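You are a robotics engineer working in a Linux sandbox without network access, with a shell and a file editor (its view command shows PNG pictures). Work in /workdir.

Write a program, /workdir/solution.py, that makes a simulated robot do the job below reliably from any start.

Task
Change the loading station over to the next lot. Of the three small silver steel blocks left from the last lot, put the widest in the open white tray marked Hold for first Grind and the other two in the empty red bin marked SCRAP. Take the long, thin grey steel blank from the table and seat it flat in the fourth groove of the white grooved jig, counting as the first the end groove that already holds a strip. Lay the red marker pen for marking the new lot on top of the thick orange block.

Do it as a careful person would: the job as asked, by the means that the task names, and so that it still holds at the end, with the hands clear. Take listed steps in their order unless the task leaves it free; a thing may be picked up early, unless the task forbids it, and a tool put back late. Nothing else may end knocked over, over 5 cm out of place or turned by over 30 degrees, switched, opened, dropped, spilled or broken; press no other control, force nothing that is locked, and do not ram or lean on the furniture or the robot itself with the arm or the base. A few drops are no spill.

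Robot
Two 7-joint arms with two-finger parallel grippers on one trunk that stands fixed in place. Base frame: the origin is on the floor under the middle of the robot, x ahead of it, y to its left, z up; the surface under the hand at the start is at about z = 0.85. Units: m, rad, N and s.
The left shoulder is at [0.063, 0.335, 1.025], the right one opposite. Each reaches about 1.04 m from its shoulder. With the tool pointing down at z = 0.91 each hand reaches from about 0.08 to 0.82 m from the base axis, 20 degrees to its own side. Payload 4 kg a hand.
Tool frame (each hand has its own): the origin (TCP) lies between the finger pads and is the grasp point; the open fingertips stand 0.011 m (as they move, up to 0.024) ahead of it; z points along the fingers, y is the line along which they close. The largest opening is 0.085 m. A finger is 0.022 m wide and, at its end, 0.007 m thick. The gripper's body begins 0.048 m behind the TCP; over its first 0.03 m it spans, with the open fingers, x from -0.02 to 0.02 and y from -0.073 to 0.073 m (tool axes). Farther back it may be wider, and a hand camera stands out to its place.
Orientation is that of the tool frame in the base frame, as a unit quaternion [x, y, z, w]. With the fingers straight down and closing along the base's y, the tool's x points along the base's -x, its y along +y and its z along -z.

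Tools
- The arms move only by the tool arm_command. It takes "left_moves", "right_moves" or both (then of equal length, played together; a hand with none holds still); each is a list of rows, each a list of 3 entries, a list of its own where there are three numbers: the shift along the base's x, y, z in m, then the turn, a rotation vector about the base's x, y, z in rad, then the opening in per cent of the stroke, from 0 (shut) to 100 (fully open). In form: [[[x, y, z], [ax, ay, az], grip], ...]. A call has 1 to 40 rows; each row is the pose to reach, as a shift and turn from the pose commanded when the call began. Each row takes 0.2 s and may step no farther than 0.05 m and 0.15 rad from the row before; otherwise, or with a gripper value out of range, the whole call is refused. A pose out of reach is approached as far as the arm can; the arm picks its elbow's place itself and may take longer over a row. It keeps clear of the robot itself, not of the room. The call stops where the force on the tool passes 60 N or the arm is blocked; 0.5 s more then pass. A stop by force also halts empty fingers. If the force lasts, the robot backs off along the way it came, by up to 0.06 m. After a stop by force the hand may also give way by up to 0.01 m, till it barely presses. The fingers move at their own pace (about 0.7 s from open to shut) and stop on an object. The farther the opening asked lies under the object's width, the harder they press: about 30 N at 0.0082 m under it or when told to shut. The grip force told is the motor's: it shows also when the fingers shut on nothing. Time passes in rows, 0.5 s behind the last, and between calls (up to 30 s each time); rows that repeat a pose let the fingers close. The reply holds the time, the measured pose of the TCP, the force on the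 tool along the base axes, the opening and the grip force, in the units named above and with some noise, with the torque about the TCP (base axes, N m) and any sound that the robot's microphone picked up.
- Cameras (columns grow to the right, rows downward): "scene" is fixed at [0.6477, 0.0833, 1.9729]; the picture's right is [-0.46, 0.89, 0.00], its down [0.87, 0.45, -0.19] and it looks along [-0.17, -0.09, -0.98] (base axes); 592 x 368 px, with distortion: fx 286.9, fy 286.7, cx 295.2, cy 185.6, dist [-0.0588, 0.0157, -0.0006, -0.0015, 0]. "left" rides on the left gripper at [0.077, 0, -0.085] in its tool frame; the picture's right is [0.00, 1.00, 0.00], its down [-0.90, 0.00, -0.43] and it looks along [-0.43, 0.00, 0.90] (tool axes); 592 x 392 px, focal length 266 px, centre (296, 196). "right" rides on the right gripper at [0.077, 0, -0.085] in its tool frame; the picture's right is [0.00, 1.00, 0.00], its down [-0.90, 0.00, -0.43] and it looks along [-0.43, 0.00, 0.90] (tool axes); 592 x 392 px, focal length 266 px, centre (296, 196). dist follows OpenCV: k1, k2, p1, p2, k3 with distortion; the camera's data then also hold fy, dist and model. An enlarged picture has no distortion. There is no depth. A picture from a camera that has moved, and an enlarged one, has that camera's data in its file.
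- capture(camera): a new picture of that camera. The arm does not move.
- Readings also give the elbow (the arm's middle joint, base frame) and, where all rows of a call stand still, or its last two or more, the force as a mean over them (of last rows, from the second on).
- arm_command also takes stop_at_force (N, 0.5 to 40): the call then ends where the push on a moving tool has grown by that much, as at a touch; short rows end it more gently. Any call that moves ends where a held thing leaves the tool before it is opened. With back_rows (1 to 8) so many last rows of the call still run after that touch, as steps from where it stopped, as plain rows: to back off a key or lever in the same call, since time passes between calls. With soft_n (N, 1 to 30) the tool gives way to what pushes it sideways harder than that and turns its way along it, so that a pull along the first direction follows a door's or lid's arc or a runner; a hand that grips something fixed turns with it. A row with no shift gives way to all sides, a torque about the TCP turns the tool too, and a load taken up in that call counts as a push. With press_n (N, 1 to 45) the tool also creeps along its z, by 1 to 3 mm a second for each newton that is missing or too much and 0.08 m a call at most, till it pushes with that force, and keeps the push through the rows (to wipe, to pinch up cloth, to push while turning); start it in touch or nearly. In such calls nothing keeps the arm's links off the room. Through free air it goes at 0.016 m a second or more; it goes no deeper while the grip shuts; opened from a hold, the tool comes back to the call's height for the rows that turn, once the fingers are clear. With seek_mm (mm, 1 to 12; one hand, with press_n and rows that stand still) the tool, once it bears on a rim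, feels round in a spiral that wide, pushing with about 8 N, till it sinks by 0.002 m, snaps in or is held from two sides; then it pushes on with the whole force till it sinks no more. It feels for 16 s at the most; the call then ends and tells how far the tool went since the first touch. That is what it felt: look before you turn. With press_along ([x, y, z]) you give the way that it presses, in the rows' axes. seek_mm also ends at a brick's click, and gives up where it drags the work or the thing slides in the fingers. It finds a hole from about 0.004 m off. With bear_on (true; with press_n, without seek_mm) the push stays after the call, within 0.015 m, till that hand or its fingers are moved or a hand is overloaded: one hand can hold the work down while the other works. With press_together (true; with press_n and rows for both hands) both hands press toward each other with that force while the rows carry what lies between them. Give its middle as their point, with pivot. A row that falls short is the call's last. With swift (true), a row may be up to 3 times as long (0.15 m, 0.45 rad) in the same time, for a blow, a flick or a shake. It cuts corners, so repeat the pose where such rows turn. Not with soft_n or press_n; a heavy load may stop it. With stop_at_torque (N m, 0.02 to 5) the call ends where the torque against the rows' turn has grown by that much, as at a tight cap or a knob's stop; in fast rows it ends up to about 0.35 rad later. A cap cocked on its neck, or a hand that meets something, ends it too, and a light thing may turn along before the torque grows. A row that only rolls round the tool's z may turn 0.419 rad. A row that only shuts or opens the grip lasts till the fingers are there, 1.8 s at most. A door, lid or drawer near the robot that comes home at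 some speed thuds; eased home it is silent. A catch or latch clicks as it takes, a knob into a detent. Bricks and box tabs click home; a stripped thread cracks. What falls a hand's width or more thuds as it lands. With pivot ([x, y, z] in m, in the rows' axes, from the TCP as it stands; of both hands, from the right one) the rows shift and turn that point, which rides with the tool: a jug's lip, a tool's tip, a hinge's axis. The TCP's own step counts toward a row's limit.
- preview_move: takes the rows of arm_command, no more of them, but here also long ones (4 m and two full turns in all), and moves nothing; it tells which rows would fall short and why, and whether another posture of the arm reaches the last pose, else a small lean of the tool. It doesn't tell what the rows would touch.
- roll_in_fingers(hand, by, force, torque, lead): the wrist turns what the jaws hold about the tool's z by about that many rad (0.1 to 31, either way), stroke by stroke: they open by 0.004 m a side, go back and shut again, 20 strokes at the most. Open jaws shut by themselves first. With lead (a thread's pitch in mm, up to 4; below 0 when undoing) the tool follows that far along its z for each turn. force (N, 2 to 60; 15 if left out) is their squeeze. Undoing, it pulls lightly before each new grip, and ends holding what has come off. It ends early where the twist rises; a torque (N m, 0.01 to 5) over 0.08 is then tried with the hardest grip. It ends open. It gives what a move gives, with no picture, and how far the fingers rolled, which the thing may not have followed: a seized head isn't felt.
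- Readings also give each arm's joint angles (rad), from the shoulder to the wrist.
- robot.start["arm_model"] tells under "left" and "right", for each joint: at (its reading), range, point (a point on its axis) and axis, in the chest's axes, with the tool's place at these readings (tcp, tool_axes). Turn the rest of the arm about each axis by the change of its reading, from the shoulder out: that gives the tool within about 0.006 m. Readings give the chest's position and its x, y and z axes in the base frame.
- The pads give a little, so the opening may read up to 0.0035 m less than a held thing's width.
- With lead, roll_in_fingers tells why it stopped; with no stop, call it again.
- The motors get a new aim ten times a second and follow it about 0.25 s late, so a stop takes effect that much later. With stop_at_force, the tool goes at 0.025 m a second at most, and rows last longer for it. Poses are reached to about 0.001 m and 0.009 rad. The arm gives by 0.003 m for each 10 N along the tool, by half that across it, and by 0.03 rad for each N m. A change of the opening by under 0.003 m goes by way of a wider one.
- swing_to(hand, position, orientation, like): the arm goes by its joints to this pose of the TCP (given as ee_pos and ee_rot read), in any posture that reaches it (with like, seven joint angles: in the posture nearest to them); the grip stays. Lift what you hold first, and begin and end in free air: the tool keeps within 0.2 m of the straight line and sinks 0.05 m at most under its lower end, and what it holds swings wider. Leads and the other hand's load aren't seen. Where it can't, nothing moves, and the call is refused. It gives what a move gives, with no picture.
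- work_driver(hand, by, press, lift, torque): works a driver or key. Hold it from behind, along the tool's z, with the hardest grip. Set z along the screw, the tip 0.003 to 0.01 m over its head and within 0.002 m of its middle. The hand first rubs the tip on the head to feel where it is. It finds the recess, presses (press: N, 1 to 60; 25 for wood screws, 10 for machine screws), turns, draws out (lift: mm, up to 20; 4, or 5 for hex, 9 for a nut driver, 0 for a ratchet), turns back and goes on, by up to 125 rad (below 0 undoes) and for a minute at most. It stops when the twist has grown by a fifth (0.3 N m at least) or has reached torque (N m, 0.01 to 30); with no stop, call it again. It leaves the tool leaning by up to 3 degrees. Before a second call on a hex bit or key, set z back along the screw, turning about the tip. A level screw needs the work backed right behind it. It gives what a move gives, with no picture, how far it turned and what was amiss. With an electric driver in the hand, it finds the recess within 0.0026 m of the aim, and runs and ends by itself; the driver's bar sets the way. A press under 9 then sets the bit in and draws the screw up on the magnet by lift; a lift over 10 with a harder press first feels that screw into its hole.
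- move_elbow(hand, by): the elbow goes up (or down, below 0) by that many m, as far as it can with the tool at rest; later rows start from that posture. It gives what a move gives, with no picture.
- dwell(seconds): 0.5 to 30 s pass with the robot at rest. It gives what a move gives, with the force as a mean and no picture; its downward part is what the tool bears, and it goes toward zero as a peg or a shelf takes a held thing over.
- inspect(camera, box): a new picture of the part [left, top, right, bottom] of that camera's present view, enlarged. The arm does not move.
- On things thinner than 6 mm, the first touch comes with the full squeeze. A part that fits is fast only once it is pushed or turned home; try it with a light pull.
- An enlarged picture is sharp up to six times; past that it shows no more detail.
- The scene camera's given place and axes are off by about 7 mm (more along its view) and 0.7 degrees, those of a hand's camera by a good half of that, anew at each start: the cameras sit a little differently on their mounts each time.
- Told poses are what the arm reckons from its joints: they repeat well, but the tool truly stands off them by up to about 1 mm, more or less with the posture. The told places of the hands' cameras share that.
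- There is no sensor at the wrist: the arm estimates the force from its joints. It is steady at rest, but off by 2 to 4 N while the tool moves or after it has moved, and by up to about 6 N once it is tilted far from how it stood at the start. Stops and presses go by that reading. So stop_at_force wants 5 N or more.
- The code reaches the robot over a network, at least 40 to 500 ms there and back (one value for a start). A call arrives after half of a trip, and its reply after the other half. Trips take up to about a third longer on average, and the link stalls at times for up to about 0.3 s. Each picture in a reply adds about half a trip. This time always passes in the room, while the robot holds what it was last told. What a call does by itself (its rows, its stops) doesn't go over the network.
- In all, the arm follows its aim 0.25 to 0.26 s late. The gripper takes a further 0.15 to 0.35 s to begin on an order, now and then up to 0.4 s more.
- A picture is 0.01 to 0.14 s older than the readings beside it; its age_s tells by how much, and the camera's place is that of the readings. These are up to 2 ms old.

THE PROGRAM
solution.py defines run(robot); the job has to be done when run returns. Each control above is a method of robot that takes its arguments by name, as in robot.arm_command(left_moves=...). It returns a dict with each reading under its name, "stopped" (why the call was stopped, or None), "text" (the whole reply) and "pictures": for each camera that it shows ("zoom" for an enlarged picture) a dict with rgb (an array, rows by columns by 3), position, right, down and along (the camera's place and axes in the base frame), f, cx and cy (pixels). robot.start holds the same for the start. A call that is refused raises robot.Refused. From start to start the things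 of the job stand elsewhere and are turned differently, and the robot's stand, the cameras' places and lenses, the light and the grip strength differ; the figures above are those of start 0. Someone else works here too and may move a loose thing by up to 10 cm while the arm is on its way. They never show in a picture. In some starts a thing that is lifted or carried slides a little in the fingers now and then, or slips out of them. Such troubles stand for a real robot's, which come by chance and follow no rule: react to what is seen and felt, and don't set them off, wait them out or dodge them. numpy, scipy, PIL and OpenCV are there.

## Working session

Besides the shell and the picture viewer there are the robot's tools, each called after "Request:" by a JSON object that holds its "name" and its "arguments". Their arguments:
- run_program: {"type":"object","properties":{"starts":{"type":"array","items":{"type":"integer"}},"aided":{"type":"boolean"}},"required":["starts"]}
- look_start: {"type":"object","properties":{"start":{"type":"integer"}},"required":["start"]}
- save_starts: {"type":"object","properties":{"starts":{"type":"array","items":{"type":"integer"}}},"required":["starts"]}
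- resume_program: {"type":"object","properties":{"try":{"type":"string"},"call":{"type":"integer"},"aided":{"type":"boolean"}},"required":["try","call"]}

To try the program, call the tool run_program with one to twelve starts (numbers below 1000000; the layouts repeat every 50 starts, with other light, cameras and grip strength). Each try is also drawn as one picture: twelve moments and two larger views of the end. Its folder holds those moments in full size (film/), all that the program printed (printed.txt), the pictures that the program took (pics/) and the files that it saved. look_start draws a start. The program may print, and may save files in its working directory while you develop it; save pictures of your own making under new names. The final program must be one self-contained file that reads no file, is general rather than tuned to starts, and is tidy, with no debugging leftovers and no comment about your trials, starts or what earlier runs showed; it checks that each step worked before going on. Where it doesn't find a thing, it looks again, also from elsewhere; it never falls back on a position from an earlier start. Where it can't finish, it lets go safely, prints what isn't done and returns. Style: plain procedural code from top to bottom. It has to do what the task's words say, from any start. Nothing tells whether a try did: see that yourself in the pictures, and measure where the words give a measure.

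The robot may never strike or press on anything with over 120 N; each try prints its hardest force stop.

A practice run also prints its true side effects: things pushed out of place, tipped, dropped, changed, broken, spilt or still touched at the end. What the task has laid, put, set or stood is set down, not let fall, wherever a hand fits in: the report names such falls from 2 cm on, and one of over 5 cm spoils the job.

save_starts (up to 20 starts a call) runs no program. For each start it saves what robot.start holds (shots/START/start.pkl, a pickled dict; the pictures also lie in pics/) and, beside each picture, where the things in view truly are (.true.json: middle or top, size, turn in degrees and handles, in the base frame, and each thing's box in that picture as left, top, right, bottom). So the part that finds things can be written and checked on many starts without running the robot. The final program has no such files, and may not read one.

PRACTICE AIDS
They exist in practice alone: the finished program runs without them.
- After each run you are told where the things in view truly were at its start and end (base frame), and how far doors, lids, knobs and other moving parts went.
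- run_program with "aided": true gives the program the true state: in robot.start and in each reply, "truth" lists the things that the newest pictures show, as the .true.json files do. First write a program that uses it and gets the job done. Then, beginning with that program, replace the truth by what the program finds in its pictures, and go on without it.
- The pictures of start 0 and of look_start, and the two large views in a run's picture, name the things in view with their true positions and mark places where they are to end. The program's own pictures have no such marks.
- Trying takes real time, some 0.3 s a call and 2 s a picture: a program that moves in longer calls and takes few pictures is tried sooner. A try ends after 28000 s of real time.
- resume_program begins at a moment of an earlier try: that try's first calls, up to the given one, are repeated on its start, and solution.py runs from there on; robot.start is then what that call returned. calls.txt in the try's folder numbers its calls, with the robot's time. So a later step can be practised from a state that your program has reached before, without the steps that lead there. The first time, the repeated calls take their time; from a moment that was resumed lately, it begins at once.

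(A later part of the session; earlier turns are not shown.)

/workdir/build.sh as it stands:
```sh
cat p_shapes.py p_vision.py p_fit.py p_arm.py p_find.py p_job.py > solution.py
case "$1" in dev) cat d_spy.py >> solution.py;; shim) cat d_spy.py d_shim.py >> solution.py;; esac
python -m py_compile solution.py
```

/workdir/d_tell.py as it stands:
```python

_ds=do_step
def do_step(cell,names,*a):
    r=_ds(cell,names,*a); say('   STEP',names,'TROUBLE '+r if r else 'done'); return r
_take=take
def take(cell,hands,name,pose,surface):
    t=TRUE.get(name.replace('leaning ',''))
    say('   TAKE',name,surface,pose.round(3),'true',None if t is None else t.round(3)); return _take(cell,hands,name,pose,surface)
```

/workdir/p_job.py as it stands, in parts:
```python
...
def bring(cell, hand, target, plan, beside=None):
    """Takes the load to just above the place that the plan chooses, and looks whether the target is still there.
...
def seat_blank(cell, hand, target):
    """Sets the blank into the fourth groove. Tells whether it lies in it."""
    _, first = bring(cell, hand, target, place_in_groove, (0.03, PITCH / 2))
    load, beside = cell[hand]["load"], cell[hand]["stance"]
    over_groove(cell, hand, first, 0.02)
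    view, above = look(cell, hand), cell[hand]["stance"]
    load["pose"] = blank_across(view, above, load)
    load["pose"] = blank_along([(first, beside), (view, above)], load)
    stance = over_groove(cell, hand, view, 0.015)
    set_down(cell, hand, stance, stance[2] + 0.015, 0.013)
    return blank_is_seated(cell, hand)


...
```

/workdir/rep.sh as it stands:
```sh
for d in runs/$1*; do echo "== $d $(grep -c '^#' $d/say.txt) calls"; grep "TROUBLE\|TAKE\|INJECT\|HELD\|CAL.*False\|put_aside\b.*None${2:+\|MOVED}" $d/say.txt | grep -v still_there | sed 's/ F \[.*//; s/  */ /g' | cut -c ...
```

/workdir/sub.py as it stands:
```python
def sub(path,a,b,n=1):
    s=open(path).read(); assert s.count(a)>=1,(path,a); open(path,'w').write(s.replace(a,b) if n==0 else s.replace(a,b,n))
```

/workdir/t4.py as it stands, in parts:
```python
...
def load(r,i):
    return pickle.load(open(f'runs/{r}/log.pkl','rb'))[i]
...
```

```bash
cd /workdir; python - <<'EOF'
from sub import sub
sub('p_job.py','''    _, first = bring(''','''    # The first view is from over the plain ridge beside the groove, so the two show the blank on different grounds.
    _, first = bring(''')
EOF
awk 'length>120' p_*.py; sed -n '/^def refit_jig/,/^def place_on_top/p' p_job.py; ./build.sh dev; cat d_tell.py >> solution.py
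```

```text
def refit_jig(cell, view):
    jig, share = fit(view, "jig", cell["things"]["jig"])
    if share < 0.4:
        raise RuntimeError("the jig is not where it was")
    cell["things"]["jig"] = jig


def blank_across(view, stance, load):
    """The blank's pose in the fingers, with its shift across them and its turn measured on its near half."""
    (length, width, height), x, step = SHAPES["blank"]["size"], load["pose"][0], 0.0001
    along, across = np.meshgrid(np.arange(max(x - length / 2, -0.1) + 0.004, -0.016, 4 * step),
                                np.arange(-0.0085, 0.0085, step), indexing="ij")
    points, fits = np.dstack([along, across, 0 * along + stance[2] - load["hang"] + height]), []
    for turn in np.arange(-0.03, 0.031, 0.002):
        grey = sample(view["grey"], project(view, place(stance[[0, 1, 3]] + [0, 0, turn], points)))
        slopes = np.sqrt(abs(gaussian_filter(grey, (3, 2.5), order=(0, 1)))).mean(0)
        for gap in round(width / step) + np.arange(-10, 3, 2):
            merit = slopes[:-gap] * slopes[gap:]
            fits.append((merit.max(), across[0, merit.argmax()] + gap * step / 2, turn))
    _, y, turn = max(fits)
    return np.array([x, y + x * turn, turn])


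def blank_along(sights, load):
    """The same with its shift along itself measured on its near end, from several pairs of view and stance."""
    (length, _, height), (x, y, turn) = SHAPES["blank"]["size"], load["pose"]
    offsets = np.arange(-0.107, -0.025, 0.00012)
    # The end crosses both margins of the blank in every view; a mark on it or an edge below it does not.
    ends = [sharpness(view, ahead_of(stance, 0, y - x * turn)[[0, 1, 3]] + [0, 0, turn],
                      stance[2] - load["hang"] + height, 1, margin, offsets)
            for view, stance in sights for margin in ((-0.0052, -0.0028), (0.0028, 0.0052))]
    ends = np.prod(np.abs(ends), axis=0) ** (1 / len(ends))
    ends *= np.exp(-((offsets - max(x - length / 2, -0.1)) / 0.02) ** 2)
    shift = offsets[ends.argmax()] + length / 2 - x if ends.max() > 0.005 else 0
    return load["pose"] + [shift, shift * turn, 0]


def over_groove(cell, hand, view, rise):
    """Lines the blank up above the fourth groove as the view shows it. Gives the stance that seats it."""
    refit_jig(cell, view)
    jig, yaw = cell["things"]["jig"], cell[hand]["stance"][3]
    stance = carrying_stance(cell[hand]["load"], np.r_[jig[:2], wrapped(jig[2], yaw, np.pi)], GROOVE_FLOOR)
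    move(cell, hand, at_height(stance, stance[2] + rise), step=0.01)
    return stance


def blank_is_seated(cell, hand):
    """Looks whether the blank lies along the fourth groove and covers no part of its rim."""
    jig = cell["things"]["jig"]
    hand = go_over(cell, [hand, *SIDE], np.r_[jig[:2], GROOVE_FLOOR], 0.1, [jig[2], jig[2] + np.pi]) or hand
    view = look(cell, hand, WIDE)
    refit_jig(cell, view)
    jig = cell["things"]["jig"]
    pose = across_channel(view, jig)
    if pose is None or abs(local(jig, pose)[1]) > 0.002:
        return False
    edges = trace(view, "jig", jig, TABLE, 0.002)
    shown = edges["points"][abs(misfit(view, jig, edges) - 0.0002) < 0.00075]
    whole, _ = outline(view, "jig", jig, TABLE)
    return (abs(whole[:, 1]) < 0.008).sum() - (abs(shown[:, 1]) < 0.008).sum() < 3


def seat_blank(cell, hand, target):
    """Sets the blank into the fourth groove. Tells whether it lies in it."""
    # The first view is from over the plain ridge beside the groove, so the two show the blank on different grounds.
    _, first = bring(cell, hand, target, place_in_groove, (0.03, PITCH / 2))
    load, beside = cell[hand]["load"], cell[hand]["stance"]
    over_groove(cell, hand, first, 0.02)
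    view, above = look(cell, hand), cell[hand]["stance"]
    load["pose"] = blank_across(view, above, load)
    load["pose"] = blank_along([(first, beside), (view, above)], load)
    stance = over_groove(cell, hand, view, 0.015)
    set_down(cell, hand, stance, stance[2] + 0.015, 0.013)
    return blank_is_seated(cell, hand)


def place_on_top(cell, hand, target):
```

Request:
{"name": "run_program", "arguments": {"starts": [123,80,62,175,186,168], "aided": true}}

```text
start 123: the program ran to its end; ended at 312 s after 133 calls; force stops 0; side effects: none; picture: runs/048_start123/film.png
truly, at the start (base frame, m): gauge block middle [0.287, -0.204, 0.854], turned -30.0 degrees; scrap bin middle [0.66, -0.311, 0.907], turned 0.0 degrees; gauge block middle [0.317, -0.364, 0.854], turned 128.0 degrees; gauge block middle [0.596, 0.108, 0.854], turned -42.0 degrees; parts tray middle [0.74, 0.183, 0.876], turned -96.0 degrees; steel blank middle [0.431, 0.025, 0.851], turned 179.0 degrees; fourth jig groove top [0.486, -0.236, 0.9], turned -90.0 degrees; marker pen middle [0.333, 0.099, 0.859], turned -179.0 degrees; stop block middle [0.509, -0.059, 0.875], turned -90.0 degrees; ground strip middle [0.486, -0.13, 0.902], turned 0.0 degrees; loading jig middle [0.486, -0.256, 0.878], turned -90.0 degrees
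truly, at the end (base frame, m): scrap bin middle [0.66, -0.311, 0.907], turned 0.0 degrees; gauge block middle [0.661, -0.312, 0.858], turned 1.0 degrees; gauge block middle [0.712, 0.228, 0.858], turned -6.0 degrees; parts tray middle [0.74, 0.183, 0.876], turned -96.0 degrees; steel blank middle [0.486, -0.236, 0.902], turned 180.0 degrees; fourth jig groove top [0.486, -0.236, 0.9], turned -90.0 degrees; marker pen middle [0.51, -0.049, 0.909], turned -180.0 degrees; stop block middle [0.509, -0.059, 0.875], turned -90.0 degrees; plastic guide middle [0.42, -0.645, 0.86], turned -92.0 degrees; plastic spacer middle [0.406, -0.584, 0.862], turned -95.0 degrees; plastic spacer middle [0.416, -0.592, 0.86], turned -91.0 degrees; plastic spacer middle [0.407, -0.584, 0.86], turned -91.0 degrees; plastic spacer middle [0.415, -0.577, 0.86], turned -91.0 degrees; acrylic frame middle [0.418, -0.712, 0.854], turned -92.0 degrees; plastic spacer middle [0.418, -0.569, 0.862], turned -95.0 degrees; plastic spacer middle [0.41, -0.569, 0.86], turned -91.0 degrees
truly, parts that move: line two start button slides from 0 (shut) to 4 (open) mm: -0 at the start, -0 to -0 on the way, -0 at the end; line two direction switch turns from -45 (shut) to 45 (open) degrees: 0 at the start, 0 to 0 on the way, 0 at the end

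start 80: the program ran to its end; ended at 351 s after 147 calls; force stops 0; side effects: none; picture: runs/048_start80/film.png
truly, at the start (base frame, m): gauge block middle [0.299, -0.156, 0.854], turned 28.0 degrees; scrap bin middle [0.668, -0.263, 0.909], turned 1.0 degrees; gauge block middle [0.259, -0.22, 0.854], turned 52.0 degrees; gauge block middle [0.508, 0.17, 0.854], turned -69.0 degrees; parts tray middle [0.724, 0.232, 0.876], turned -90.0 degrees; steel blank middle [0.254, -0.049, 0.851], turned 120.0 degrees; fourth jig groove top [0.436, -0.186, 0.9], turned -90.0 degrees; marker pen middle [0.247, 0.129, 0.859], turned -42.0 degrees; stop block middle [0.466, 0.04, 0.875], turned 97.0 degrees; loading jig middle [0.436, -0.205, 0.878], turned -90.0 degrees; ground strip middle [0.436, -0.079, 0.902], turned 0.0 degrees; plastic guide middle [0.37, -0.493, 0.86], turned -91.0 degrees; line two start button middle [0.773, -0.232, 0.982], slid to -0.0 (shut 0.0, open 0.004); plastic spacer middle [0.358, -0.511, 0.86], turned -91.0 degrees; plastic spacer middle [0.368, -0.519, 0.862], turned -94.0 degrees; plastic spacer middle [0.36, -0.519, 0.86], turned -91.0 degrees
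truly, at the end (base frame, m): gauge block middle [0.669, -0.263, 0.86], turned 169.0 degrees; scrap bin middle [0.668, -0.263, 0.909], turned 1.0 degrees; gauge block middle [0.667, -0.304, 0.86], turned 1.0 degrees; gauge block middle [0.705, 0.232, 0.858], turned 1.0 degrees; parts tray middle [0.724, 0.232, 0.876], turned -90.0 degrees; steel blank middle [0.436, -0.186, 0.902], turned 179.0 degrees; fourth jig groove top [0.436, -0.186, 0.9], turned -90.0 degrees; marker pen middle [0.467, 0.03, 0.909], turned 7.0 degrees; stop block middle [0.466, 0.04, 0.875], turned 97.0 degrees; acrylic frame middle [0.368, -0.662, 0.854], turned -92.0 degrees; plastic guide middle [0.37, -0.595, 0.86], turned -92.0 degrees; microfibre cloth middle [0.391, 0.569, 0.853], its own corners [[0.217, 0.73, 0.853], [0.232, 0.406, 0.854], [0.555, 0.415, 0.853], [0.54, 0.738, 0.855]], 100% lying open; plastic spacer middle [0.366, -0.542, 0.86], turned -91.0 degrees; plastic spacer middle [0.356, -0.534, 0.862], turned -94.0 degrees; plastic spacer middle [0.357, -0.534, 0.86], turned -91.0 degrees; plastic spacer middle [0.365, -0.527, 0.86], turned -91.0 degrees
truly, parts that move: line two start button slides from 0 (shut) to 4 (open) mm: -0 at the start, -0 to -0 on the way, -0 at the end; line two direction switch turns from -45 (shut) to 45 (open) degrees: 0 at the start, 0 to 0 on the way, 0 at the end

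start 62: the program ran to its end; ended at 412 s after 172 calls; force stops 0; side effects: none; picture: runs/048_start62/film.png
truly, at the start (base frame, m): gauge block middle [0.307, -0.009, 0.854], turned -4.0 degrees; scrap bin middle [0.61, -0.211, 0.907], turned 0.0 degrees; gauge block middle [0.278, -0.217, 0.854], turned -24.0 degrees; gauge block middle [0.518, 0.162, 0.854], turned -77.0 degrees; parts tray middle [0.724, 0.282, 0.876], turned -90.0 degrees; steel blank middle [0.228, 0.116, 0.851], turned 93.0 degrees; fourth jig groove top [0.436, -0.136, 0.9], turned -90.0 degrees; marker pen middle [0.319, 0.21, 0.859], turned 12.0 degrees; stop block middle [0.459, 0.041, 0.875], turned -90.0 degrees; loading jig middle [0.436, -0.156, 0.878], turned -90.0 degrees; ground strip middle [0.436, -0.03, 0.902], turned 0.0 degrees; plastic guide middle [0.37, -0.443, 0.86], turned -91.0 degrees; plastic spacer middle [0.357, -0.461, 0.86], turned -91.0 degrees; plastic spacer middle [0.368, -0.469, 0.862], turned -95.0 degrees; plastic spacer middle [0.36, -0.469, 0.86], turned -91.0 degrees
truly, at the end (base frame, m): scrap bin middle [0.61, -0.211, 0.907], turned 0.0 degrees; gauge block middle [0.601, -0.153, 0.858], turned 0.0 degrees; gauge block middle [0.702, 0.281, 0.858], turned 0.0 degrees; parts tray middle [0.724, 0.282, 0.876], turned -90.0 degrees; steel blank middle [0.436, -0.136, 0.902], turned 180.0 degrees; fourth jig groove top [0.436, -0.136, 0.9], turned -90.0 degrees; marker pen middle [0.458, 0.049, 0.908], turned 0.0 degrees; stop block middle [0.459, 0.041, 0.875], turned -90.0 degrees; microfibre cloth middle [0.391, 0.619, 0.853], its own corners [[0.217, 0.78, 0.853], [0.232, 0.456, 0.854], [0.555, 0.465,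 0.853], [0.54, 0.788, 0.855]], 100% lying open; acrylic frame middle [0.368, -0.612, 0.854], turned -92.0 degrees; plastic guide middle [0.37, -0.545, 0.86], turned -92.0 degrees; plastic spacer middle [0.366, -0.492, 0.86], turned -91.0 degrees; plastic spacer middle [0.356, -0.484, 0.862], turned -95.0 degrees; plastic spacer middle [0.357, -0.484, 0.86], turned -91.0 degrees; plastic spacer middle [0.365, -0.477, 0.86], turned -91.0 degrees; plastic spacer middle [0.368, -0.469, 0.862], turned -95.0 degrees
truly, parts that move: line two start button slides from 0 (shut) to 4 (open) mm: -0 at the start, -0 to -0 on the way, -0 at the end; line two direction switch turns from -45 (shut) to 45 (open) degrees: 0 at the start, 0 to 0 on the way, 0 at the end

start 175: the program ran to its end; ended at 358 s after 139 calls; force stops 0; side effects: none; picture: runs/048_start175/film.png
truly, at the start (base frame, m): gauge block middle [0.382, -0.178, 0.854], turned 10.0 degrees; scrap bin middle [0.748, -0.253, 0.908], turned 166.0 degrees; gauge block middle [0.397, -0.358, 0.854], turned -87.0 degrees; gauge block middle [0.587, 0.163, 0.854], turned 20.0 degrees; parts tray middle [0.765, 0.189, 0.876], turned 4.0 degrees; steel blank middle [0.326, -0.001, 0.851], turned -76.0 degrees; fourth jig groove top [0.536, -0.186, 0.9], turned -90.0 degrees; marker pen middle [0.425, 0.123, 0.859], turned 112.0 degrees; stop block middle [0.559, -0.009, 0.875], turned -90.0 degrees; loading jig middle [0.536, -0.206, 0.878], turned -90.0 degrees; ground strip middle [0.536, -0.08, 0.902], turned 0.0 degrees; plastic guide middle [0.47, -0.493, 0.86], turned -91.0 degrees; plastic spacer middle [0.457, -0.511, 0.86], turned -91.0 degrees; plastic spacer middle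 [0.468, -0.519, 0.862], turned -95.0 degrees; plastic spacer middle [0.46, -0.519, 0.86], turned -91.0 degrees
truly, at the end (base frame, m): gauge block middle [0.748, -0.251, 0.859], turned -14.0 degrees; scrap bin middle [0.749, -0.253, 0.908], turned 166.0 degrees; gauge block middle [0.745, -0.293, 0.859], turned -102.0 degrees; gauge block middle [0.703, 0.205, 0.858], turned 94.0 degrees; parts tray middle [0.765, 0.189, 0.876], turned 4.0 degrees; steel blank middle [0.537, -0.186, 0.902], turned 0.0 degrees; fourth jig groove top [0.536, -0.186, 0.9], turned -90.0 degrees; marker pen middle [0.56, 0.001, 0.909], turned -180.0 degrees; stop block middle [0.559, -0.009, 0.875], turned -90.0 degrees; acrylic frame middle [0.468, -0.662, 0.854], turned -92.0 degrees; plastic guide middle [0.47, -0.595, 0.86], turned -92.0 degrees; plastic spacer middle [0.456, -0.534, 0.862], turned -95.0 degrees; plastic spacer middle [0.466, -0.542, 0.86], turned -91.0 degrees; plastic spacer middle [0.457, -0.534, 0.86], turned -91.0 degrees; microfibre cloth middle [0.491, 0.569, 0.853], its own corners [[0.317, 0.73, 0.853], [0.332, 0.406, 0.854], [0.655, 0.415, 0.853], [0.64, 0.738, 0.855]], 100% lying open; plastic spacer middle [0.465, -0.527, 0.86], turned -91.0 degrees
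truly, parts that move: line two start button slides from 0 (shut) to 4 (open) mm: -0 at the start, -0 to -0 on the way, -0 at the end; line two direction switch turns from -45 (shut) to 45 (open) degrees: 0 at the start, 0 to 0 on the way, 0 at the end

start 186: the program ran to its end; ended at 338 s after 145 calls; force stops 0; side effects: none; picture: runs/048_start186/film.png
truly, at the start (base frame, m): gauge block middle [0.26, -0.198, 0.854], turned -91.0 degrees; scrap bin middle [0.66, -0.311, 0.907], turned 0.0 degrees; gauge block middle [0.286, -0.405, 0.854], turned -47.0 degrees; gauge block middle [0.542, 0.122, 0.854], turned 133.0 degrees; parts tray middle [0.763, 0.181, 0.876], turned 92.0 degrees; steel blank middle [0.378, 0.028, 0.851], turned -180.0 degrees; fourth jig groove top [0.486, -0.236, 0.9], turned -90.0 degrees; marker pen middle [0.34, 0.06, 0.859], turned 0.0 degrees; stop block middle [0.509, -0.059, 0.875], turned -90.0 degrees; loading jig middle [0.486, -0.256, 0.878], turned -90.0 degrees; ground strip middle [0.486, -0.13, 0.902], turned 0.0 degrees; plastic guide middle [0.42, -0.543, 0.86], turned -91.0 degrees
truly, at the end (base frame, m): gauge block middle [0.661, -0.312, 0.858], turned -1.0 degrees; scrap bin middle [0.66, -0.311, 0.907], turned 0.0 degrees; gauge block middle [0.662, -0.353, 0.858], turned 180.0 degrees; gauge block middle [0.743, 0.201, 0.858], turned -178.0 degrees; parts tray middle [0.763, 0.181, 0.876], turned 92.0 degrees; steel blank middle [0.486, -0.236, 0.902], turned -180.0 degrees; fourth jig groove top [0.486, -0.236, 0.9], turned -90.0 degrees; marker pen middle [0.508, -0.052, 0.909], turned 0.0 degrees; stop block middle [0.509, -0.059, 0.875], turned -90.0 degrees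; plastic guide middle [0.42, -0.645, 0.86], turned -92.0 degrees; plastic spacer middle [0.406, -0.584, 0.862], turned -95.0 degrees; plastic spacer middle [0.416, -0.592, 0.86], turned -91.0 degrees; plastic spacer middle [0.407, -0.584, 0.86], turned -91.0 degrees; plastic spacer middle [0.415, -0.577, 0.86], turned -91.0 degrees; acrylic frame middle [0.418, -0.712, 0.854], turned -92.0 degrees; plastic spacer middle [0.418, -0.569, 0.862], turned -95.0 degrees
truly, parts that move: line two start button slides from 0 (shut) to 4 (open) mm: -0 at the start, -0 to -0 on the way, -0 at the end; line two direction switch turns from -45 (shut) to 45 (open) degrees: 0 at the start, 0 to 0 on the way, 0 at the end; line one start button slides from 0 (shut) to 4 (open) mm: -0 at the start, -0 to -0 on the way, -0 at the end

start 168: the program ran to its end; ended at 373 s after 157 calls; force stops 0; side effects: none; picture: runs/048_start168/film.png
truly, at the start (base frame, m): gauge block middle [0.294, -0.167, 0.854], turned 52.0 degrees; scrap bin middle [0.66, -0.211, 0.907], turned 0.0 degrees; gauge block middle [0.311, -0.329, 0.854], turned 107.0 degrees; gauge block middle [0.533, 0.179, 0.854], turned -49.0 degrees; parts tray middle [0.725, 0.255, 0.876], turned 88.0 degrees; steel blank middle [0.278, -0.039, 0.851], turned 85.0 degrees; fourth jig groove top [0.486, -0.136, 0.9], turned -90.0 degrees; marker pen middle [0.34, 0.16, 0.859], turned 0.0 degrees; stop block middle [0.509, 0.041, 0.875], turned -90.0 degrees; ground strip middle [0.486, -0.03, 0.902], turned 0.0 degrees; loading jig middle [0.486, -0.156, 0.878], turned -90.0 degrees
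truly, at the end (base frame, m): gauge block middle [0.66, -0.252, 0.858], turned -1.0 degrees; scrap bin middle [0.66, -0.211, 0.907], turned 0.0 degrees; gauge block middle [0.653, -0.172, 0.858], turned 180.0 degrees; gauge block middle [0.705, 0.255, 0.858], turned -3.0 degrees; parts tray middle [0.725, 0.255, 0.876], turned 88.0 degrees; steel blank middle [0.487, -0.135, 0.902], turned -1.0 degrees; fourth jig groove top [0.486, -0.136, 0.9], turned -90.0 degrees; marker pen middle [0.509, 0.048, 0.909], turned 0.0 degrees; stop block middle [0.509, 0.041, 0.875], turned -90.0 degrees; acrylic frame middle [0.418, -0.612, 0.854], turned -92.0 degrees; microfibre cloth middle [0.441, 0.619, 0.853], its own corners [[0.267, 0.78, 0.853], [0.282, 0.456, 0.854], [0.605, 0.465, 0.853], [0.59, 0.788, 0.855]], 100% lying open; plastic guide middle [0.42, -0.545, 0.86], turned -92.0 degrees; plastic spacer middle [0.416, -0.492, 0.86], turned -91.0 degrees; plastic spacer middle [0.406, -0.484, 0.862], turned -95.0 degrees; plastic spacer middle [0.407, -0.484, 0.86], turned -91.0 degrees; plastic spacer middle [0.415, -0.477, 0.86], turned -91.0 degrees
truly, parts that move: line two start button slides from 0 (shut) to 4 (open) mm: -0 at the start, -0 to -0 on the way, -0 at the end; line two direction switch turns from -45 (shut) to 45 (open) degrees: 0 at the start, 0 to 0 on the way, 0 at the end
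```

```bash
cd /workdir; ./rep.sh 048 1 | grep -v "TAKE.*table"; cat runs/048*/printed.txt; python - <<'EOF'
import pickle,numpy as np
for s in (123,62):
    L=pickle.load(open(f'runs/048_start{s}/log.pkl','rb'))
    print(s,{k:v.round(3).tolist() for k,v in L[-1]['true'].items() if 'block ' in k})
EOF
```

```text
== runs/048_start123 132 calls
 HELD [4.08 0.62 0.34] plan [3. 0.6 6. ] true [ 3.02 -0.2 -0.23]
== runs/048_start168 156 calls
 TROUBLE RuntimeError('it slipped out of the fingers')
 MOVED blank [ 0.278 -0.039 1.484] [ 0.336 -0.069 1.187]
 HELD [ 3.96 -0.39 0.11] plan [ 3. -0.4 2. ] true [ 3.37 -0.3 0. ]
== runs/048_start175 138 calls
 HELD [ 2.16 -0.52 -0.46] plan [ 3. -0.5 -8. ] true [ 1.02 0.37 -1.35]
== runs/048_start186 144 calls
 HELD [3.36 0.73 0.46] plan [3. 0.7 8. ] true [ 3.02 -0.09 1.12]
== runs/048_start62 171 calls
 TROUBLE RuntimeError('it slipped out of the fingers')
 MOVED blank [0.228 0.116 1.623] [0.282 0.059 2.094]
 HELD [2.28 0.93 0.8 ] plan [ 3. 0.9 14. ] true [ 3.02 -0.55 0.88]
 TROUBLE RuntimeError('it slipped out of the fingers')
 MOVED marker [0.319 0.21 0.209] [0.404 0.173 0.105]
== runs/048_start80 146 calls
 HELD [ 1.68 -0.8 -0.11] plan [ 3. -0.8 -2. ] true [ 2.21 0.34 -0.65]
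123 {'block 5': [0.66, -0.353, -3.142, 0.854, 0.863, 0.0], 'block 10': [0.661, -0.312, 0.017, 0.854, 0.863, 0.0], 'block 20': [0.712, 0.228, -0.105, 0.854, 0.863, 0.0]}
62 {'block 5': [0.609, -0.193, 0.0, 0.854, 0.863, 0.0], 'block 10': [0.601, -0.153, 0.0, 0.854, 0.863, 0.0], 'block 20': [0.702, 0.281, 0.0, 0.854, 0.863, 0.0]}
```

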